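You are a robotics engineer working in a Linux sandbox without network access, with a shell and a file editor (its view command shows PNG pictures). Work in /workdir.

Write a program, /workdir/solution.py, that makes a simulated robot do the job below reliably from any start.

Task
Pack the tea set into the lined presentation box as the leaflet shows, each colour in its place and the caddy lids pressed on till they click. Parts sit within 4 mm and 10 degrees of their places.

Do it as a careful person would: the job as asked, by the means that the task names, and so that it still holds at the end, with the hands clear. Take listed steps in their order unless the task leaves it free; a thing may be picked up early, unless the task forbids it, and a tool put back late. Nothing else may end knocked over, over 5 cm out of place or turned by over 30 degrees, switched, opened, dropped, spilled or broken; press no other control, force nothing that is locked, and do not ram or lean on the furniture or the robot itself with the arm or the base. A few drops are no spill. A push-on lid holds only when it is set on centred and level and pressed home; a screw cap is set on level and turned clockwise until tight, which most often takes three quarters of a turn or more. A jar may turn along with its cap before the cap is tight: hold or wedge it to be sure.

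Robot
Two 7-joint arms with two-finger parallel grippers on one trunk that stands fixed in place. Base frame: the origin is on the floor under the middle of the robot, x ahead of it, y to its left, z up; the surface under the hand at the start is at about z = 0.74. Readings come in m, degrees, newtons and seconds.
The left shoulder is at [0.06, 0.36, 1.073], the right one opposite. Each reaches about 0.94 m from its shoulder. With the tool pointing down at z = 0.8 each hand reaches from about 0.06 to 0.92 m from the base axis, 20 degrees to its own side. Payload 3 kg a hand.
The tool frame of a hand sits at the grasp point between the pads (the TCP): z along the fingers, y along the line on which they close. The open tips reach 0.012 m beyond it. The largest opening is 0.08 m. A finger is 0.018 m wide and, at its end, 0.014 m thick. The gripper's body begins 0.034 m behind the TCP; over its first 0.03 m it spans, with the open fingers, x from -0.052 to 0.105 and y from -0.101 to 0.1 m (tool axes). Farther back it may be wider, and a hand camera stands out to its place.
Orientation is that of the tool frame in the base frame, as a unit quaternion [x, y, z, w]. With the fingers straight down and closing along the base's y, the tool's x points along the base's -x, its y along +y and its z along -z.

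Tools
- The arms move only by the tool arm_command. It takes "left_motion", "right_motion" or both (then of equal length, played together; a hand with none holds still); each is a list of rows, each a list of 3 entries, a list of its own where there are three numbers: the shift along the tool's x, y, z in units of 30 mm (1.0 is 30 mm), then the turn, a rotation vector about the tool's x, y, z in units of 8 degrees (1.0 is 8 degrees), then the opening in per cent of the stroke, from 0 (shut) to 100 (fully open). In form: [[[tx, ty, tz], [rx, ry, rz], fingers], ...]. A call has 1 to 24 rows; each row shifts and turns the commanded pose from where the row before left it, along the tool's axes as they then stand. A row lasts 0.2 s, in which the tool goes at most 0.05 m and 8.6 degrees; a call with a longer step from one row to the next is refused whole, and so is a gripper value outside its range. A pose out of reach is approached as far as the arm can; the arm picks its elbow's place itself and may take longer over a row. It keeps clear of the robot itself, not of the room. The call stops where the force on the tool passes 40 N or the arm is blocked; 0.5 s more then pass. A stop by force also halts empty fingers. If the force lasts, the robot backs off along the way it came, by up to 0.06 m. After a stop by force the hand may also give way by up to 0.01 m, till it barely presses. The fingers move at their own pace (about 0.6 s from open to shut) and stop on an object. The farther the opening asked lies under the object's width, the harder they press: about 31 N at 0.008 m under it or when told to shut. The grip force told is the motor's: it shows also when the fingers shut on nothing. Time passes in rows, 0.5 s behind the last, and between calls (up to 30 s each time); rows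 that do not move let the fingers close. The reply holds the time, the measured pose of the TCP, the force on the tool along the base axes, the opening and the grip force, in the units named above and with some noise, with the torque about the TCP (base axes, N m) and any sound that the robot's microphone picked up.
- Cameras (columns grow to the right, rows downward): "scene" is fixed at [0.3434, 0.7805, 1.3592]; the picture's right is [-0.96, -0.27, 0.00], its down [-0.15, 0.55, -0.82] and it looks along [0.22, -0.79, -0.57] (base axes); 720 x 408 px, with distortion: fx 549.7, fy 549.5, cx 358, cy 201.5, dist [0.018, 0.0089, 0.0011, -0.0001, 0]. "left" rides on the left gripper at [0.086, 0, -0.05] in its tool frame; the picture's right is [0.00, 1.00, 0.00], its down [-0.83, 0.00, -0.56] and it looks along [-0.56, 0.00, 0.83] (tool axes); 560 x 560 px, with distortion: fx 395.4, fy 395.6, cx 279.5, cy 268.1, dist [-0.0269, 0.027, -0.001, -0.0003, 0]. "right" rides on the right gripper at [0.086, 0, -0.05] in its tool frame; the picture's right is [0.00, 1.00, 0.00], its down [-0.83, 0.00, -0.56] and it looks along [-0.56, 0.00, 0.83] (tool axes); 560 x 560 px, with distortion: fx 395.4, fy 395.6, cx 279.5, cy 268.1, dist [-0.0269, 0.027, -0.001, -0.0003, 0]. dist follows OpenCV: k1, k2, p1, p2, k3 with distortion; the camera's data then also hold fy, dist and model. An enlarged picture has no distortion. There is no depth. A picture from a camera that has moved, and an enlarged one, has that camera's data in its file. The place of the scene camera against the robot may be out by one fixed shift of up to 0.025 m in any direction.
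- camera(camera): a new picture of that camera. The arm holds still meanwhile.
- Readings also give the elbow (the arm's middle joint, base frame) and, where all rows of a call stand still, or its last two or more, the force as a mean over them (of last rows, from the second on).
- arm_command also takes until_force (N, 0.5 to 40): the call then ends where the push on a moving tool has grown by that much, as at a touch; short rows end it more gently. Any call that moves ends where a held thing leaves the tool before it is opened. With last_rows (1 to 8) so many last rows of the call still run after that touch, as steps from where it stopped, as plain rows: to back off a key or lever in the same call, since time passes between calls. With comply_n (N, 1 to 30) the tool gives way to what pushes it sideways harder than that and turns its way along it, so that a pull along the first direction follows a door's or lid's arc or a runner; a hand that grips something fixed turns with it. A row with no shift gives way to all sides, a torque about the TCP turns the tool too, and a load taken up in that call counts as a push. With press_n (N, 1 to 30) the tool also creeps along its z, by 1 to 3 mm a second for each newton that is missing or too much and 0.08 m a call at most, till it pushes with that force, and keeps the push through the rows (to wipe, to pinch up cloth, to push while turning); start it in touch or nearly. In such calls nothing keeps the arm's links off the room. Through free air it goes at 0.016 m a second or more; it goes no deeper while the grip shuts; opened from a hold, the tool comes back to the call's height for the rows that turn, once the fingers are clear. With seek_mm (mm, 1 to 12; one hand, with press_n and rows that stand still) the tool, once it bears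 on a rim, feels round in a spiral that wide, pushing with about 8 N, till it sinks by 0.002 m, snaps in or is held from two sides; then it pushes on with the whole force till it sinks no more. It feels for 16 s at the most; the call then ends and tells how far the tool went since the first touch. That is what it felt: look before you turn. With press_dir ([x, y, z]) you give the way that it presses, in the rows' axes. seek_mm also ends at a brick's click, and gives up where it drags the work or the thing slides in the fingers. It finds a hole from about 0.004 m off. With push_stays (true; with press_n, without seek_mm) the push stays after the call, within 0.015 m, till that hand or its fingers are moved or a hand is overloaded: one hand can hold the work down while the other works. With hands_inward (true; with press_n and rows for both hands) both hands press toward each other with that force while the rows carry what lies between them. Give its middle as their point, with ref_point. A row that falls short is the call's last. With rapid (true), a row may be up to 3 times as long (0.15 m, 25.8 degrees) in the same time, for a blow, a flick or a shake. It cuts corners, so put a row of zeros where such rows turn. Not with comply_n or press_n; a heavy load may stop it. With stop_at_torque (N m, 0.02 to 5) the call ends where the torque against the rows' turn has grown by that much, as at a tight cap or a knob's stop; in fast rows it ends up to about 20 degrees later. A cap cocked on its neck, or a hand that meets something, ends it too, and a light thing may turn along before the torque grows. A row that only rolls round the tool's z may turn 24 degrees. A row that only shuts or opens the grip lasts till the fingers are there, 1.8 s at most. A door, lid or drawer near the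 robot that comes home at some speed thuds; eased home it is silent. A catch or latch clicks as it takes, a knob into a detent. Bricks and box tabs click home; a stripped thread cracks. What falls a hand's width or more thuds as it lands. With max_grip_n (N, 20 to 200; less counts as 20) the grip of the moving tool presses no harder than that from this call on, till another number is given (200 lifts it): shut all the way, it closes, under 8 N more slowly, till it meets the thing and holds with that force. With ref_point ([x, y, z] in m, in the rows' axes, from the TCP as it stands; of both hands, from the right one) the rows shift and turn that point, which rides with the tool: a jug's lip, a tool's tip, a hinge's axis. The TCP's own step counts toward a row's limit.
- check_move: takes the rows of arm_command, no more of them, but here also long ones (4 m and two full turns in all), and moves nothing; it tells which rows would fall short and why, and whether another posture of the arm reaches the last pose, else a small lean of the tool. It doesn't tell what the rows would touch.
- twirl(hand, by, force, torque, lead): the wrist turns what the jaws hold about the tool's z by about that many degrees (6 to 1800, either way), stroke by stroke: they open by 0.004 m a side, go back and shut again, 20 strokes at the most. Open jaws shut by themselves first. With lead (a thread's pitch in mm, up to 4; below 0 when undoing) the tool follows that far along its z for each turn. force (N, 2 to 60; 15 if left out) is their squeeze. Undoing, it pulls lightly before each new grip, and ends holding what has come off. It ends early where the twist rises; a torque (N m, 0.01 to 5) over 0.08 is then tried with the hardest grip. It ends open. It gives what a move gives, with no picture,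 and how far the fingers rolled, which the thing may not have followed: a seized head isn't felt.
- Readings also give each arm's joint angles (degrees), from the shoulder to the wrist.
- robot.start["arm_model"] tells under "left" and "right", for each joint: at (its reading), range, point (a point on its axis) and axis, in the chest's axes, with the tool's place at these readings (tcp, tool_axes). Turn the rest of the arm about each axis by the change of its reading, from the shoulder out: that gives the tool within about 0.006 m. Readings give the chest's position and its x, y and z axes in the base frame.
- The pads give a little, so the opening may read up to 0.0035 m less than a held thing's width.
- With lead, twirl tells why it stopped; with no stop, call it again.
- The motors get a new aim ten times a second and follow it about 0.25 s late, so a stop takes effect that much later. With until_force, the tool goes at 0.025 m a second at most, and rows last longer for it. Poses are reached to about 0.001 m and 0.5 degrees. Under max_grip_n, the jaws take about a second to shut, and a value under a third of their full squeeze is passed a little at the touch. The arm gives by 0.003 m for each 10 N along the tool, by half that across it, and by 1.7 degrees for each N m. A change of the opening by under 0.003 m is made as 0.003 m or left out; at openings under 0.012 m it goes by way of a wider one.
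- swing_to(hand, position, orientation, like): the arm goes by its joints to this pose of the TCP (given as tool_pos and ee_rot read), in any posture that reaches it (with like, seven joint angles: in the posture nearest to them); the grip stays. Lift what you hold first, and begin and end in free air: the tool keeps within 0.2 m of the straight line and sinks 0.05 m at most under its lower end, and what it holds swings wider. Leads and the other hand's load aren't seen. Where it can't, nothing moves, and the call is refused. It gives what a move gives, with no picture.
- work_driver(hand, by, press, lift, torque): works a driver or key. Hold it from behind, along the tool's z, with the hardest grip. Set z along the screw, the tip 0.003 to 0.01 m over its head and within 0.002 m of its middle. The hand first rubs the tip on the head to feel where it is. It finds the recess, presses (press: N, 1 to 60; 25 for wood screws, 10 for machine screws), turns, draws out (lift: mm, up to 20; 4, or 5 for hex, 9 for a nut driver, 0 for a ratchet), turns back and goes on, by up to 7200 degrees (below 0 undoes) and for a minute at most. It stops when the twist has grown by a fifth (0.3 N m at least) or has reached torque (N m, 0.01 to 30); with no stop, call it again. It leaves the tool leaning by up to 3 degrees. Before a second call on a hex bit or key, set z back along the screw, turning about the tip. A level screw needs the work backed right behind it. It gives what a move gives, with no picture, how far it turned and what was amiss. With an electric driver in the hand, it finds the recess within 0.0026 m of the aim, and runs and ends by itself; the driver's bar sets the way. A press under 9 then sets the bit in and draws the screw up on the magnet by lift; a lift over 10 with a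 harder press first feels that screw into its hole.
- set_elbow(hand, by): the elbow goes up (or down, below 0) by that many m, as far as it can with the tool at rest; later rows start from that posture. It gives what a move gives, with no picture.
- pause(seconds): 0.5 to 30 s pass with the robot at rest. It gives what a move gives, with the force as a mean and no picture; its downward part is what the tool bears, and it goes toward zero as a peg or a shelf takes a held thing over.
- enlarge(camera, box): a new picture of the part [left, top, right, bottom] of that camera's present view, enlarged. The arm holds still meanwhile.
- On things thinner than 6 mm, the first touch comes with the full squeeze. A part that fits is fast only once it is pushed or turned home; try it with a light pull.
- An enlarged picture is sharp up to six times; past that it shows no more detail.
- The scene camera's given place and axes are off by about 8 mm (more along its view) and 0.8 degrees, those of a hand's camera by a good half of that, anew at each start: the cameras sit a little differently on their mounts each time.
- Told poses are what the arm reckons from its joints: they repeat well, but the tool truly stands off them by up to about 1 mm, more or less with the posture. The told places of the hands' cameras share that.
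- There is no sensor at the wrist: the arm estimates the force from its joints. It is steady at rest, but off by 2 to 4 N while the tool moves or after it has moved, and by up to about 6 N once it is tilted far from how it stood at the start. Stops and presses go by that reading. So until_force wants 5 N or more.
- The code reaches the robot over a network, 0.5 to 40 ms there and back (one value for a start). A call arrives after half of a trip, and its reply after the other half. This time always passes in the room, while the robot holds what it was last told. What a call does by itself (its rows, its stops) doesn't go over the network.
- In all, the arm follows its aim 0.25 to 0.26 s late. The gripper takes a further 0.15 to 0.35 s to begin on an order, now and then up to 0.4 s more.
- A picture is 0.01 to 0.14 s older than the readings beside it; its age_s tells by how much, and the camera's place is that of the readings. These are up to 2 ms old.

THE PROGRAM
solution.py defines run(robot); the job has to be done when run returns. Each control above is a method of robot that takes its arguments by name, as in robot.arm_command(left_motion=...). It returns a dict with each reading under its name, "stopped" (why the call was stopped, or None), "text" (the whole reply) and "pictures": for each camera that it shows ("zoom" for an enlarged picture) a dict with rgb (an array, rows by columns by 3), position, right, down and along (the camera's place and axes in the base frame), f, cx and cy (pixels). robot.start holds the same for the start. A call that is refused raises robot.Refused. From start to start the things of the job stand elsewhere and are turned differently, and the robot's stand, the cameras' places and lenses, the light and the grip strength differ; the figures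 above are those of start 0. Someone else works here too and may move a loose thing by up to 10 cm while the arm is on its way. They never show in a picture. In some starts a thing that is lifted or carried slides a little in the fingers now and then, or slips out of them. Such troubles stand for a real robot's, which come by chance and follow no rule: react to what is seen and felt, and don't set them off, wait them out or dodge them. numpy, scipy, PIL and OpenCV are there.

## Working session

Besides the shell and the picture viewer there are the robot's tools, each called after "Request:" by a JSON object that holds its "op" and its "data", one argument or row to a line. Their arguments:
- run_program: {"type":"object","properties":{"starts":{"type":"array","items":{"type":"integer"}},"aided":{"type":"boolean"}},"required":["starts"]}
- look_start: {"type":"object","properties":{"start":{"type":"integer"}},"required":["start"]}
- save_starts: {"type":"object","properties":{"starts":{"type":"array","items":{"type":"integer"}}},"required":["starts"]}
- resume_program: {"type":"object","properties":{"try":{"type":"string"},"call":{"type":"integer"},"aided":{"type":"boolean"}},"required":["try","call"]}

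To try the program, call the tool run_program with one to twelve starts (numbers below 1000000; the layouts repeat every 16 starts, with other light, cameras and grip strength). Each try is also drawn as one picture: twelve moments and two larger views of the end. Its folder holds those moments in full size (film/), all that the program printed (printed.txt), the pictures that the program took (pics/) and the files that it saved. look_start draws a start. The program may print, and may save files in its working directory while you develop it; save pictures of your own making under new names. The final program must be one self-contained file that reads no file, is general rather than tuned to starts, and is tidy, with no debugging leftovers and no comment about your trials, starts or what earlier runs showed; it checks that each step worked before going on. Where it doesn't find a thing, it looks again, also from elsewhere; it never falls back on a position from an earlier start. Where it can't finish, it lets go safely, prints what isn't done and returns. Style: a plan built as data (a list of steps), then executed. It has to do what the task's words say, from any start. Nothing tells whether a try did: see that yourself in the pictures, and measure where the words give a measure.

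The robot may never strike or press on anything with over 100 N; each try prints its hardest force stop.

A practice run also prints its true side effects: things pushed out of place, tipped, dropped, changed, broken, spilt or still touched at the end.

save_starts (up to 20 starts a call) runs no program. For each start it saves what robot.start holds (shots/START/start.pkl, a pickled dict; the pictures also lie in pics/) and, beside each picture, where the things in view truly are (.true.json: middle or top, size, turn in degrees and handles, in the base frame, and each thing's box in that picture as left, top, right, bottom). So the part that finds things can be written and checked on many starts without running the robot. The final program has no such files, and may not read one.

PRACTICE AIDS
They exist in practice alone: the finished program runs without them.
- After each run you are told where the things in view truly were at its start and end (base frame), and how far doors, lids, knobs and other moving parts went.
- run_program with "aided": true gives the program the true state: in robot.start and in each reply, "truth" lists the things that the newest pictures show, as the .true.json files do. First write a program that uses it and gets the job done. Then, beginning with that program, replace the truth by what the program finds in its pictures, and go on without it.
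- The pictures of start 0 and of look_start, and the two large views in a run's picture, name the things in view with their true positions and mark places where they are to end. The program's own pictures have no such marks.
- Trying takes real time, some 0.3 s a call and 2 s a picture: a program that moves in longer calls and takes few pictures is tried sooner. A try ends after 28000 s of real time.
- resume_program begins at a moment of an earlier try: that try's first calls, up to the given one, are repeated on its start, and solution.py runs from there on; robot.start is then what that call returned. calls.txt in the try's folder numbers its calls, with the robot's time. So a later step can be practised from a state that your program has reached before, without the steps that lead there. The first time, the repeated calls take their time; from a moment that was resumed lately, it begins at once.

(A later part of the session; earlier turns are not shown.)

```bash
cd /workdir; cat src/15_set.py; cat src/50_planner.py
```

```text
# ---------------------------------------------------------------------------
# The tea set: what each part looks like, where it may be held, and where it belongs
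# ---------------------------------------------------------------------------

# shape:  its geometry;  paint: points that show its colour
# marks:  (points, weights for red, green and blue) that answer most when the part's turn is guessed right
# grasps: the ways to hold it, cheapest first;  clasps(): the ways for when it has fallen
# turns:  the turns at which it looks the same, or None if it is round;  spins: its poses with another side up alike
Kind = namedtuple("Kind", "shape paint marks grasps clasps turns spins", defaults=(None, (), (), (), (0,), ()))

# tools: tool poses in the part's frame, each with its price;  holds: the part's pose in the tool's frame once gripped
# plays: how much wider than the part the fingers may open;  rough grasps only serve to fetch a part nearer
Grasps = namedtuple("Grasps", "prices tools holds width plays rough")

PITCHES = (0, 7, -7, 14, -14, 21, -21, -27, -33, -38)
CONTACTS = [(0, 2, 0), (0, 6, 0.4), (0, 10.3, 1.5), (5.5, 9.5, 3), (-5.5, 9.5, 3)]
WIDEST = 80


def pinches(width, plays, lows, yaws, spots=(0,), rolls=(0,), price=0.0, pitches=PITCHES, short=0, aside=0, skew=0):
    """Grasps across a width at spots along the part's x, with the pads reaching down to each (height, price).

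    The tool may stop short of the spot. It may also stand aside or close at a skew; the pads then push the part home.
    """
    x, yaw, roll = np.array(list(itertools.product(spots, yaws, rolls)), float).T
    plays = np.unique(np.minimum(np.array(plays) + 2 * abs(aside) + abs(skew), WIDEST - width))[::-1]
    price = price + np.abs(x) / 30 + np.abs(roll) / 8 + abs(aside) / 6 + abs(skew) / 10

    def tools(low, pitch, heading, aside):
        rotation = attitude(np.c_[heading, np.full(len(x), pitch), roll])
        height = low + np.abs(rotation[:, 2]) @ [9, -width / 2, 12]
        return frame(rotation, (np.c_[x, 0 * x, height] + level(0, 0, 0, heading)[:, :3, :2] @ [short, aside]) * MM)

    return [Grasps(price + low_price + abs(pitch) / 12, tools(low, pitch, yaw + skew, aside),
                   inverse(tools(low, pitch, yaw, 0)), width * MM, plays * MM, bool(short or any(rolls)))
            for (low, low_price), pitch in itertools.product(lows, pitches)]


def stretches(width, plays, lows, yaws, short=11, asides=(0, 12, -12), skews=(0,), **more):
    """Grasps with the very tips of the fingers and the hand laid far over, for parts at the end of the arm's reach."""
    return [grasps for aside, skew in itertools.product(asides, skews) for grasps in pinches(
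        width, plays, [(low, k) for k, low in enumerate(lows)], yaws, price=3, pitches=(-27, -32, -36, -40, -45),
        short=short, aside=aside, skew=skew, **more)]


def off_axis(angle):
    """The tool's yaws at which the fingers close at least this far from a handle or spout."""
    return ANY_YAW[np.abs(ANY_YAW % 180 - 90) >= angle]


def wall_pinches(radius, height):
    """Grasps of a vessel's wall, with one finger inside it; as they shut, the fingers draw it toward the hand."""
    yaw, side = np.array(list(itertools.product(ANY_YAW, (1, -1)))).T

    def tools(pitch, roll, reach):
        rotation = attitude(np.c_[yaw, np.full(len(yaw), pitch), roll * side])
        inner_pad = rotation[..., 1] * reach * side[:, None] + 7 * rotation[..., 2]
        return frame(rotation, ((height - 4.5) * UP - inner_pad) * MM)

    return [Grasps(np.full(len(yaw), 6 + abs(pitch) / 12 + roll / 8), tools(pitch, roll, opening / 2 + 9),
                   inverse(tools(pitch, 0, radius)), 5 * MM, np.array([opening - 5]) * MM, True)
            for pitch in (0, -14, -21, -24, -27, -33) for roll, opening in ((0, WIDEST), (6, WIDEST), (12, 48))]


def about_middle(shape, vectors):
    turns, middle = turn_matrix(vectors), shape.height / 2 * UP
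    return frame(turns, middle - turns @ middle)


def right_way_up(poses, spins, up):
    """Of the poses that look just like each of these, the one whose top points most nearly this way."""
    options = poses[:, None] @ spins
    return options[np.arange(len(poses)), (options[..., :3, 2] @ up).argmax(1)]


def clasps(shape, spins, width, heights, turns=None, spots=(0,), contacts=CONTACTS):
    """Grasps across a width from every side: the tool closes along the part's y, with a contact (x, z, price) of its
    pads on a spot of the part's x at one of the heights, and is then turned about the part's middle."""
    plays = np.minimum([20, 12, 6], WIDEST - width)
    turns = about_middle(shape, np.outer(ALL_ROUND, UP) if turns is None else turns)[:, None]
    for height, pitch, (x, z, price) in itertools.product(heights, range(0, 360, 15), contacts):
        tools = frame(attitude([0, pitch, 0]), np.array([(spot, 0, height) for spot in spots]) * MM)
        tools = (turns @ tools @ level(-x * MM, 0, -z * MM)).reshape(-1, 4, 4)
        room = np.min([gaps(shape.skin, tools, finger_boxes((width + play) * MM), 7 * MM) for play in plays[:2]], 0)
        yield Grasps(price + crowding(room + MM), tools, right_way_up(inverse(tools), spins, -UP), width * MM,
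                     plays * MM, False)


def clear_of(shape, grasps):
    """The grasps, priced by how near the hand comes to the part itself."""
    prices = grasps.prices + crowding(gaps(shape.skin, inverse(grasps.holds), HAND_BOXES, 7 * MM))
    if grasps.rough:
        prices += crowding(gaps(shape.skin, grasps.tools, finger_boxes(grasps.width + grasps.plays[-1]), 4 * MM))
    keep = np.isfinite(prices)
    return grasps._replace(prices=prices[keep], tools=grasps.tools[keep], holds=grasps.holds[keep])


def kind(shape, paint, grasps, fallen, marks=(), turns=None, inside=(), spins=((0, 0, 0),)):
    """A kind of part; `inside` lists the grasps that put a finger into it."""
    def ranked(options):
        return sorted((option for option in options if len(option.prices)), key=lambda option: option.prices.min())

    spins = about_middle(shape, spins)
    return Kind(shape, np.vstack([curve[0] for curve in paint]) * MM,
                [(np.array(points, float) * MM, np.array(weights, float)) for points, weights in marks],
                ranked([*(clear_of(shape, option) for option in grasps), *inside]),
                functools.cache(lambda: ranked(clear_of(shape, option) for way in fallen
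                                               for option in clasps(shape, spins, *way))), turns, spins)


ALL_ROUND = np.arange(0, 360, 10)
ANY_YAW = np.arange(0, 360, 4)
QUARTERS = np.outer((0, 90, 180, 270), (1, 0, 0))
VENT_IN_VIEW = np.arange(50, 320, 10)
CELADON = (-1, 0.3, 0.7)

BOX = Kind(Case())
LEAFLET = Kind(Board())
RACK = Kind(Angular((104, 70, 16)))
CUP = kind(Round([(13, 0), (13.3, 2.5), (18.5, 5.5), (21.4, 11), (22.4, 17), (22.8, 23), (23.8, 24.7), (24.2, 25.8),
                  (23.6, 27.2), (22.3, 27.7)], mouth=(26, 24, 20.2), brims=[(20.2, 26), (24.1, 25.7)], sole=[10.1]),
           [ring(22, 27.3, 16), ring(18, 20, 16)],
           pinches(48, (18, 10, 5), [(16, 0), (18, 0.4), (20.5, 1.5)], ALL_ROUND)
           + stretches(48, (18, 10), (13,), ANY_YAW), [(46.5, (15, 20))], inside=wall_pinches(21.5, 27.7))
CADDY = kind(Round([(22.3, 0), (23, 0.7), (23, 49.6), (22.6, 50)], mouth=(50, 23, 20.3), circles=[(20.3, 50)]),
             [ring(21.6, 50, 24)],
             pinches(46, (18, 10, 5), [(30, 0), (37, 1)], ALL_ROUND) + stretches(46, (18, 10), (29,), ANY_YAW),
             [(46, (10, 25, 40))], inside=wall_pinches(21, 50))
CADDY_LID = kind(Round([(19, 0), (19, 5.9), (23.1, 6), (23.1, 15.6), (22.7, 16.6), (21.7, 17), (0, 17.1)],
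                       mouth=(15, 23.1)),
                 [ring(14, 17, 16)],
                 pinches(46.2, (18, 10, 5), [(8.5, 0)], ALL_ROUND) + stretches(46.2, (18, 10), (4,), ANY_YAW, short=9),
                 [(46.2, (9, 12))])
LID_PUSHES = pinches(0, (12,), [(17, 0)], ALL_ROUND)
PITCHER = kind(Round([(21, 0), (24.4, 3), (25.7, 8), (26.2, 15), (25.8, 22), (25, 30), (24.3, 38), (24.4, 44),
                      (25.1, 47), (25.1, 47.7)], mouth=(48, 25, 22.1), brims=[(22.1, 47.7), (25.1, 47.4)], beak=3.3),
               [ring(23.5, 48, 24)],
               pinches(50, (18, 10, 6), [(27.5, 0), (33, 0.5), (39, 1.5)], off_axis(28))
               + stretches(50, (22,), (22,), ANY_YAW, asides=(0, 10, -10)), [(51.5, (14, 28))],
               marks=[([(27, y, 47.7) for y in (-1.5, 0, 1.5)], CELADON),
                      ([(23.5, y, 47.7) for y in (-1, 1)], (0, 0, -0.5))], turns=(0,), inside=wall_pinches(23, 47.7))
STRAINER = kind(Round([(12.5, 0), (20, 12.6), (29, 12.7), (29, 20)], mouth=(19, 29, 27, 17.7),
                      circles=[(26.9, 20), (17.9, 14.5), (11.5, 3.3)], brims=[(29, 20)]),
                [ring(21, 14.5, 16), ring(28, 20, 16)],
                pinches(58, (16, 10, 5), [(5, 0), (9, 0.3), (12.5, 1)], ALL_ROUND)
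                + stretches(58, (16, 10), (5,), ANY_YAW, asides=(0, 7, -7)), [(58, (14, 17))])
POT_LID = kind(Round([(13.6, 0), (13.6, 6), (17.3, 6.1), (17.7, 7.2), (16.2, 8.9), (10, 12), (3.2, 13.5), (3, 17),
                      (4.5, 19.5), (5, 21.5), (4.5, 24.5), (2.5, 26.5), (0, 27)], mouth=(7.5, 17.6),
                     circles=[(1.7, 12, 8.7)], brims=[(17.6, 7.5)], tubes=[[(0, 18, 3.5), (0, 22, 5)]]),
               [ring(13, 11, 16)], pinches(10.5, (16, 8), [(15.5, 0), (17.5, 1)], VENT_IN_VIEW)
               + pinches(10.5, (16, 8), [(15.5, 0), (17.5, 1)], np.setdiff1d(ALL_ROUND, VENT_IN_VIEW), price=1.5)
               + stretches(10.5, (16, 8), (15,), ANY_YAW, short=5), [(35, (7,)), (10.5, (22,))],
               marks=[(ring(0.7, 12, 5, (8.7, 0))[0], (0, -0.5, -0.5))], turns=(0,))
HANDLE = [(-27, 39.3, 5.8), (-32, 41.6, 5.4), (-38, 42.3, 5), (-43.4, 39.8, 4.5), (-46.4, 34.4, 4.1),
          (-46.8, 28.5, 3.8), (-45.3, 23.2, 3.9), (-41.9, 19, 4.2), (-37.4, 15.7, 4.4), (-30, 13.5, 4.8)]
SPOUT = [(28.5, 26, 10), (30.3, 38, 7.8), (33.8, 46.5, 4.4)]
TEAPOT = kind(Round([(20, 0), (21, 2.5), (27, 7), (30, 13), (31.5, 19), (31.8, 25), (31, 31), (28.9, 37), (25.7, 42),
                     (21.5, 45.5), (19.3, 47.9), (18.6, 48.7)], mouth=(47, 19.5, 15),
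                    circles=[(15.1, 46.7), (18.2, 48.7)], tubes=[HANDLE, SPOUT]),
              [ring(24, 43, 16)],
              pinches(63.2, (16, 10, 5), [(16.5, 0), (19.5, 0.7)], off_axis(28))
              + stretches(63.2, (18,), (14, 20), off_axis(22), asides=(0, 2, -2), rolls=range(-10, 11, 5)),
              [(63.2, (20, 26), np.outer(ANY_YAW, UP))],
              marks=[([(x, 0, z) for x, z, _ in HANDLE[2:8]], CELADON)], turns=(0,))
COASTER = kind(Angular((7, 54, 54), rounding=1.8, disc=20), [line((0, -26, 54), (0, 26, 54), 3)],
               pinches(7, (10, 3.6), [(40, 0), (45, 1)], (90, 270))
               + pinches(54, (16, 8), [(38, 0)], (0, 180), price=4),
               [(54, (17, 27, 37), QUARTERS), (7, (27,), [(0, 0, 90), (0, 0, 270)], (-14, 0, 14),
                                               [(0, 18, 0), (0, 23, 0.3), (0, 29, 1)])],
               turns=(0, 180), spins=QUARTERS)
SCOOP = kind(Angular((114, 15.7, 19.8), rounding=0.45, channel=(102, 10.3, 16.5)),
             [line((-55, y, 19.5), (55, y, 19.5), 5) for y in (-6.5, 6.5)],
             pinches(16, (14, 6), [(11, 0), (14, 1), (15.6, 3)], (0, 180), range(-48, 49, 16))
             + pinches(16, (22, 12), [(8, 0), (11, 0.3), (14, 1)], (0, 180), range(-51, 52, 17), range(-20, 21, 4), 1.5)
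             + stretches(16, (20,), (4, 10.5), (0, 180), 9, (0,), range(-40, 41, 20), spots=range(-36, 37, 12),
                         rolls=range(-12, 13, 6)),
             [(width, (9.75,), QUARTERS[k::2], range(-45, 46, 15)) for k, width in enumerate((16, 19.5))],
             marks=[([(x, 0, 19.5) for x in (-55, -52, -49, -47)], (1, 0, -0.5))], turns=(0,),
             inside=pinches(12, (14,), [(15.7, 0)], (90, 270), (-51,), price=3, pitches=(-30, -35, -40, -45),
                            short=1.3))

# Colours as tint() gives them.
GLAZE, BAMBOO = (0.0, -0.31, -0.41), (-0.13, 0.09, 0.19)
PARTS = {
    "pitcher": (PITCHER, GLAZE), "teapot": (TEAPOT, GLAZE), "strainer": (STRAINER, GLAZE), "pot lid": (POT_LID, GLAZE),
    "red caddy": (CADDY, (-0.48, 0.46, 0.07)), "green caddy": (CADDY, (-0.46, -0.35, -0.24)),
    "red lid": (CADDY_LID, (-0.5, 0.69, 0.13)), "green lid": (CADDY_LID, (-0.47, -0.51, -0.32)),
    "white cup": (CUP, (0.21, -0.12, -0.3)), "yellow cup": (CUP, (-0.09, 0.03, 0.36)),
    "pink cup": (CUP, (0.02, 0.16, -0.17)), "green cup": (CUP, (-0.27, -0.35, -0.23)),
    "blue cup": (CUP, (-0.43, -0.28, -0.71)), "black cup": (CUP, (-0.74, -0.08, -0.29)),
    "scoop": (SCOOP, BAMBOO), **{f"coaster {number}": (COASTER, BAMBOO) for number in (1, 2, 3, 4)},
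}

# A part goes onto its base with its foot at seat = (x, y, z in mm, turn). It first can touch the base `entry` mm above
# that, and may be let go `slack` mm above it. Steps of one stage may be taken in any order.
Step = namedtuple("Step", "stage part base seat entry slack click", defaults=(14, 0, False))

PLAN = [
    Step(1, "pitcher", "box", (62, 64, 10, -90)),
    Step(1, "teapot", "box", (-28, 64, 10, 0)),
    Step(2, "strainer", "pitcher", (0, 0, 35, 0), entry=12.7),
    Step(2, "pot lid", "teapot", (0, 0, 40.5, 0), entry=8.5),
    Step(3, "red caddy", "box", (-131, 64, 10, 0)),
    Step(3, "green caddy", "box", (131, 64, 10, 0)),
    Step(4, "red lid", "red caddy", (0, 0, 44, 0), entry=6, click=True),
    Step(4, "green lid", "green caddy", (0, 0, 44, 0), entry=6, click=True),
    Step(5, "green cup", "box", (-128, -74, 10, 0), slack=2),
    Step(5, "white cup", "box", (-128, -12, 10, 0), slack=2),
    Step(5, "yellow cup", "box", (-64, -12, 10, 0), slack=2),
    Step(5, "blue cup", "box", (-64, -74, 10, 0), slack=2),
    Step(5, "pink cup", "box", (0, -12, 10, 0), slack=2),
    Step(5, "black cup", "box", (0, -74, 10, 0), slack=2),
    Step(6, "scoop", "box", (98, -78, 10, 0), slack=4.5),
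    Step(6, "coaster 1", "box", (62, -8, 10, 0)),
    Step(6, "coaster 2", "box", (87, -8, 10, 0)),
    Step(6, "coaster 3", "box", (112, -8, 10, 0)),
    Step(6, "coaster 4", "box", (137, -8, 10, 0)),
]
STEP_OF = {step.part: step for step in PLAN}


# ---------------------------------------------------------------------------
# Choosing the next move
# ---------------------------------------------------------------------------

# A pick is a way to take a part up; if it isn't direct, the part is set down on the table to be taken anew.
# The hand comes to it from above, or else from the given way.
Pick = namedtuple("Pick", "price step hand grasps tool hold opening way direct", defaults=(UP, False))
# A put is a way to set the held part down at a pose; it is let go `drop` above that.
Put = namedtuple("Put", "price pose opening drop")

REGRIP_PRICE, HAND_OVER_PRICE = 3.0, 5.0
HOVER = 70 * MM         # a part is looked at from this far off its grasp
GIVING_PLAY = 7 * MM
MEETING = (0.55, 0.0, TABLE_HEIGHT + 0.23)      # where the hands pass a part


def cheapest(options):
    return min((option for option in options if option and np.isfinite(option.price)),
               key=lambda option: option.price, default=None)


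class Planner:
    def __init__(self, scene, hands):
        self.scene, self.hands = scene, hands
        self.failed = []        # tool poses at which a part could not be taken

    def other(self, hand):
        return self.hands[1 - self.hands.index(hand)]

    def room(self, part=None, packed=(), without=()):
        """The room round a part as it is now, or as it will be once some steps are done."""
        poses = {thing: thing.pose for thing in self.scene.known(but=part) if thing not in without}
        for step in packed:
            if self.scene[step.part] is not part:
                poses[self.scene[step.part]] = self.scene.seat(step)
        return Room(self.scene, poses)

    def seats(self, step, turns):
        """The poses at which a step's part may be let go, and how far above its seat they are."""
        drops = np.repeat(sorted({0, step.slack * MM}), len(turns))
        return self.scene.seat(step) @ level(0, 0, 0, np.resize(turns, len(drops))), drops

    def rate_picks(self, part, hand, grasps, room):
        tools = part.pose @ grasps.tools
        price, opening = room.rate(hand.arm, tools, grasps)
        live = np.isfinite(price)
        if grasps.rough and live.any():
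            swept = np.minimum(gaps(room.points, (tools @ grasps.holds)[live], [bounds(part.shape.skin)], MM),
                               gaps(room.points, tools[live], finger_boxes(grasps.width + grasps.plays[-1] / 2), MM))
            price[live] += np.interp(swept / MM, [-6, 0], [8, 0], left=np.inf)
        if part.fallen and live.any():
            price += (180 - lean_of(tools)) / 25
            price[live] += sum(room.rate(hand.arm, backed(tools[live], back), grasps)[0] for back in (0.03, HOVER)) / 5
        for tool in self.failed:
            price += 4 * alike(tools, tool, 0.02, 25)
        return price + grasps.prices + hand.effort(tools), opening

    def rate_seat(self, step, hand, grasps, room):
        """The price of packing the part with each of these grasps."""
        turns = self.scene[step.part].kind.turns
        poses, drops = self.seats(step, turns or (0,))
        prices = np.min([room.rate(hand.arm, raised(pose, drop) @ grasps.tools, grasps, True)[0] + 0.7 * (drop > 0)
                         for pose, drop in zip(poses, drops)], 0)
        return prices if turns else np.full(len(prices), prices.min())

    def search(self, step, room, onward, limit=np.inf):
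        """The cheapest pick below a limit, where onward(hand, grasps, prices) adds the price of what follows."""
        part, best = self.scene[step.part], None
        for grasps, hand in itertools.product(part.kind.clasps() if part.fallen else part.kind.grasps, self.hands):
            if grasps.prices.min() >= limit:
                break
            price, opening = self.rate_picks(part, hand, grasps, room)
            if price.min() < limit:
                price = price + onward(hand, grasps, price)
            k = price.argmin()
            if price[k] < limit:
                limit, tool = price[k], part.pose @ grasps.tools[k]
                best = Pick(limit, step, hand, grasps, tool, grasps.holds[k], opening[k],
                            -tool[:3, 2] if part.fallen else UP)
        return best

    def any_pick(self, step, room):
        return self.search(step, room, lambda *_: 0)

    def direct(self, step):
        part = self.scene[step.part]
        room = self.room(part)
        pick = None if part.fallen else self.search(step, room, lambda hand, grasps, _: (
            np.inf if grasps.rough else self.rate_seat(step, hand, grasps, room)))
        return pick and pick._replace(direct=True)

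    def ideal(self, step):
        """The hand and grasp that will pack a step's part best; the tool is given in the part's frame."""
        part = self.scene[step.part]
        room, best = self.room(part, [other for other in PLAN if other.stage < step.stage]), None
        for grasps, hand in itertools.product(part.kind.grasps, self.hands):
            if not grasps.rough and not (best and grasps.prices.min() >= best.price):
                price = grasps.prices + self.rate_seat(step, hand, grasps, room)
                k = price.argmin()
                best = cheapest([best, Pick(price[k], step, hand, grasps, grasps.tools[k], grasps.holds[k], None)])
        return best

    def relay(self, step, limit=np.inf):
        """The best way to bring a part to where it is easier to take, and to set it upright if it has fallen."""
        part, ideal = self.scene[step.part], self.ideal(step)
        extra = REGRIP_PRICE + (ideal.price if ideal else 0)

        def onward(hand, grasps, prices):
            k = prices.argmin()
            put = (self.righting if part.fallen else self.rest)(step, hand, grasps, grasps.holds[k], ideal)
            return np.where(np.arange(len(prices)) == k, put.price if put else np.inf, np.inf)

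        pick = self.search(step, self.room(part), onward, limit - extra)
        return pick and pick._replace(price=pick.price + extra)

    def seat(self, step, hand, grasps, hold):
        """The best way to pack the part that the hand holds; `hold` is the part's pose in the tool's frame."""
        part = self.scene[step.part]
        as_held = yaw_of(hand.tool @ hold) - yaw_of(self.scene.seat(step))
        poses, drops = self.seats(step, part.kind.turns or np.append(np.arange(0, 360, 5), as_held))
        tools = raised(poses, drops) @ inverse(hold)
        price, opening = self.room(part).rate(hand.arm, tools, grasps, True)
        return cheapest(map(Put, price + 0.7 * (drops > 0) + hand.effort(tools, stay=2.5), poses, opening, drops))

    def push(self, step):
        """The best way to press a lid that sits on its caddy."""
        lid, options = self.scene[step.part], []
        room = self.room(lid)
        for pushes, hand in itertools.product(LID_PUSHES, self.hands):
            price = self.rate_picks(lid, hand, pushes, room)[0]
            options.append(Pick(price.min(), step, hand, pushes, lid.pose @ pushes.tools[price.argmin()], None, 0))
        return cheapest(options)

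    def free_spots(self, part, room, hands):
        """Open places on the table, well apart, each with its price."""
        chart = Chart((0.36, -0.36), (0.82, 0.36), 0.015)
        spots = chart.places(*np.indices(chart.shape)).reshape(-1, 2)
        free = cKDTree(np.vstack([room.points[:, :2], self.scene.taken])).query(spots)[0] - part.shape.span
        price = np.interp(free, [0.015, 0.04, 0.08], [3, 0.8, 0], left=np.inf)
        price += np.linalg.norm(spots - part.place[:2], axis=1)
        for hand in hands:
            price += np.interp(np.linalg.norm(spots - hand.arm.shoulder[:2], axis=1), [0.35, 0.48, 0.72, 0.8],
                               [1, 0, 0, 1], right=np.inf)
        while np.isfinite(price.min()):
            spot = spots[price.argmin()]
            yield spot, price.min()
            price[np.linalg.norm(spots - spot, axis=1) < 0.07] = np.inf

    def rest(self, step, hand, grasps, hold, ideal):
        """The best way to stand the held part on the table, for its ideal grasp to take it. A coaster would topple."""
        part, best = self.scene[step.part], None
        if part.kind is COASTER:
            return None
        room = self.room(part)
        spots = self.free_spots(part, room, [hand, ideal.hand] if ideal else [hand])
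        for spot, spot_price in itertools.islice(spots, 10):
            if best and spot_price >= best.price - 0.3:
                break
            poses = level(*spot, self.scene.table, ALL_ROUND)
            price, opening = room.rate(hand.arm, poses @ inverse(hold), grasps, True)
            if ideal:
                onward = room.rate(ideal.hand.arm, poses @ ideal.tool, ideal.grasps)[0]
                price += onward if part.kind.turns else onward.min()
            price += spot_price + np.abs(wrap(ALL_ROUND - yaw_of(part.pose))) / 600
            best = cheapest([best, *map(Put, price, poses, opening, itertools.repeat(0))])
        return best

    def lay(self, step, hand, grasps, hold):
        """A way to be rid of a part that can't be stood up: back where it came from, or as it hangs on a free spot."""
        part, hanging = self.scene[step.part], frame(attitude([-45 * hand.arm.side, 0, 0]), np.zeros(3)) @ hold
        room, height = self.room(part), self.scene.table - apply(hanging, part.shape.hull)[:, 2].min()
        poses = np.array([part.pose] + [level(*spot, height) @ hanging
                                        for spot, _ in itertools.islice(self.free_spots(part, room, [hand]), 1)])
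        back = np.isfinite(room.rate(hand.arm, poses[:1] @ inverse(hold), grasps, True)[0][0])
        return Put(0, poses[0 if back else -1], grasps.width + grasps.plays[-1], 0)

    def take_over(self, step, giver, grasps, hold):
        """The best way for the other hand to take the held part; its tool is given in the giver's frame."""
        part, taker, best = self.scene[step.part], self.other(giver), None
        room, own = self.room(part), np.vstack([HAND_BOXES, finger_boxes(grasps.width + GIVING_PLAY)])
        trail = [[0, 0, -0.1], [0, 0, 0]]       # stretches a box over the way on which its hand comes or leaves
        for takes in part.kind.grasps:
            if takes.rough or best and takes.prices.min() + HAND_OVER_PRICE >= best.price:
                continue
            onward = self.rate_seat(step, taker, takes, room).clip(max=8) if part.kind is COASTER else 0
            for spin, play in itertools.product(part.kind.spins, takes.plays[:2]):
                tools, boxes = hold @ spin @ takes.tools, np.vstack([HAND_BOXES, finger_boxes(takes.width + play)])
                gap = np.minimum(box_gaps(own, tools, boxes + trail), box_gaps(own + trail, tools, boxes))
                price = HAND_OVER_PRICE + takes.prices + onward + crowding(gap - 2 * MM) + crowding(play / 2)
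                for k in price.argsort():
                    if price[k] >= (best.price if best else np.inf):
                        break
                    total = price[k] + meeting(giver.arm, taker.arm, tools[k], MEETING)[0]
                    pick = Pick(total, step, taker, takes, tools[k], takes.holds[k], takes.width + play)
                    best = cheapest([best, pick])
        return best

    def righting(self, step, hand, grasps, hold, ideal):
        """The next move with a fallen part in the hand: a put that stands it up, or the pick of the other hand."""
        put = (self.seat(step, hand, grasps, hold) if self.scene[step.part].kind is COASTER
               else self.rest(step, hand, grasps, hold, ideal))
        return put if put and put.price < HAND_OVER_PRICE else cheapest([put, self.take_over(step, hand, grasps, hold)])

    def tidy(self, steps, due):
        """A pick for one of these parts that has fallen, or stands in the box out of its place."""
        for step in steps:
            part = self.scene[step.part]
            if not part.lost and (part.fallen or self.scene.over_box(part.middle)):
                pick = step in due and self.direct(step)
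                if pick := pick or (step in due or part.kind is not COASTER) and self.relay(step):
                    return pick
        return None

    def early(self, stage):
        """A pick that fetches a later part now, because the packed box would be in the way of the hand by then."""
        for step in PLAN:
            part = self.scene[step.part]
            if step.stage > stage and part.base is None and not part.lost:
                then = self.any_pick(step, self.room(part, [other for other in PLAN if other.stage <= step.stage]))
                if not then or then.price > 7:
                    now = self.any_pick(step, self.room(part))
                    pick = now and (not then or now.price < then.price - 2) and self.relay(step)
                    if pick:
                        return pick
        return None

    def unblock(self, step):
        """A pick that takes away a loose part which is in the way of the hand."""
        part = self.scene[step.part]
        loose = {self.scene[other.part]: other for other in PLAN if other is not step
                 and not self.scene[other.part].lost and self.scene[other.part].base is None}
        pick = self.any_pick(step, self.room(part, without=loose))
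        for thing, other in loose.items() if pick else ():
            if gaps(thing.skin(), pick.tool[None], [*HAND_BOXES, *finger_boxes(pick.opening)], 7 * MM) < 4 * MM:
                away = self.relay(other)
                if away:
                    return away
        return None

    def deal(self, steps):
        """Share parts that are all alike out among their steps, so that each gets a seat that suits its grasp."""
        picks = [[self.direct(step._replace(part=other.part)) for other in steps] for step in steps]
        prices = [[pick.price if pick else 99 for pick in row] for row in picks]
        poses = [self.scene[step.part].pose for step in steps]
        for step, k in zip(steps, linear_sum_assignment(prices)[1]):
            self.scene[step.part].pose = poses[k]

    def choose(self, steps):
        """The pick that gets on best with these steps: the first that is easy, or else the least hard."""
        if len(coasters := [step for step in steps if self.scene[step.part].kind is COASTER]) > 1:
            self.deal(coasters)
        options = []
        for step in steps:
            pick = self.direct(step)
            if not pick or pick.price > REGRIP_PRICE + 1:
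                pick = self.relay(step, pick.price if pick else np.inf) or pick
            if pick and pick.price < 7:
                return pick
            options.append(pick)
        return cheapest(options) or next(filter(None, map(self.unblock, steps)), None)
```

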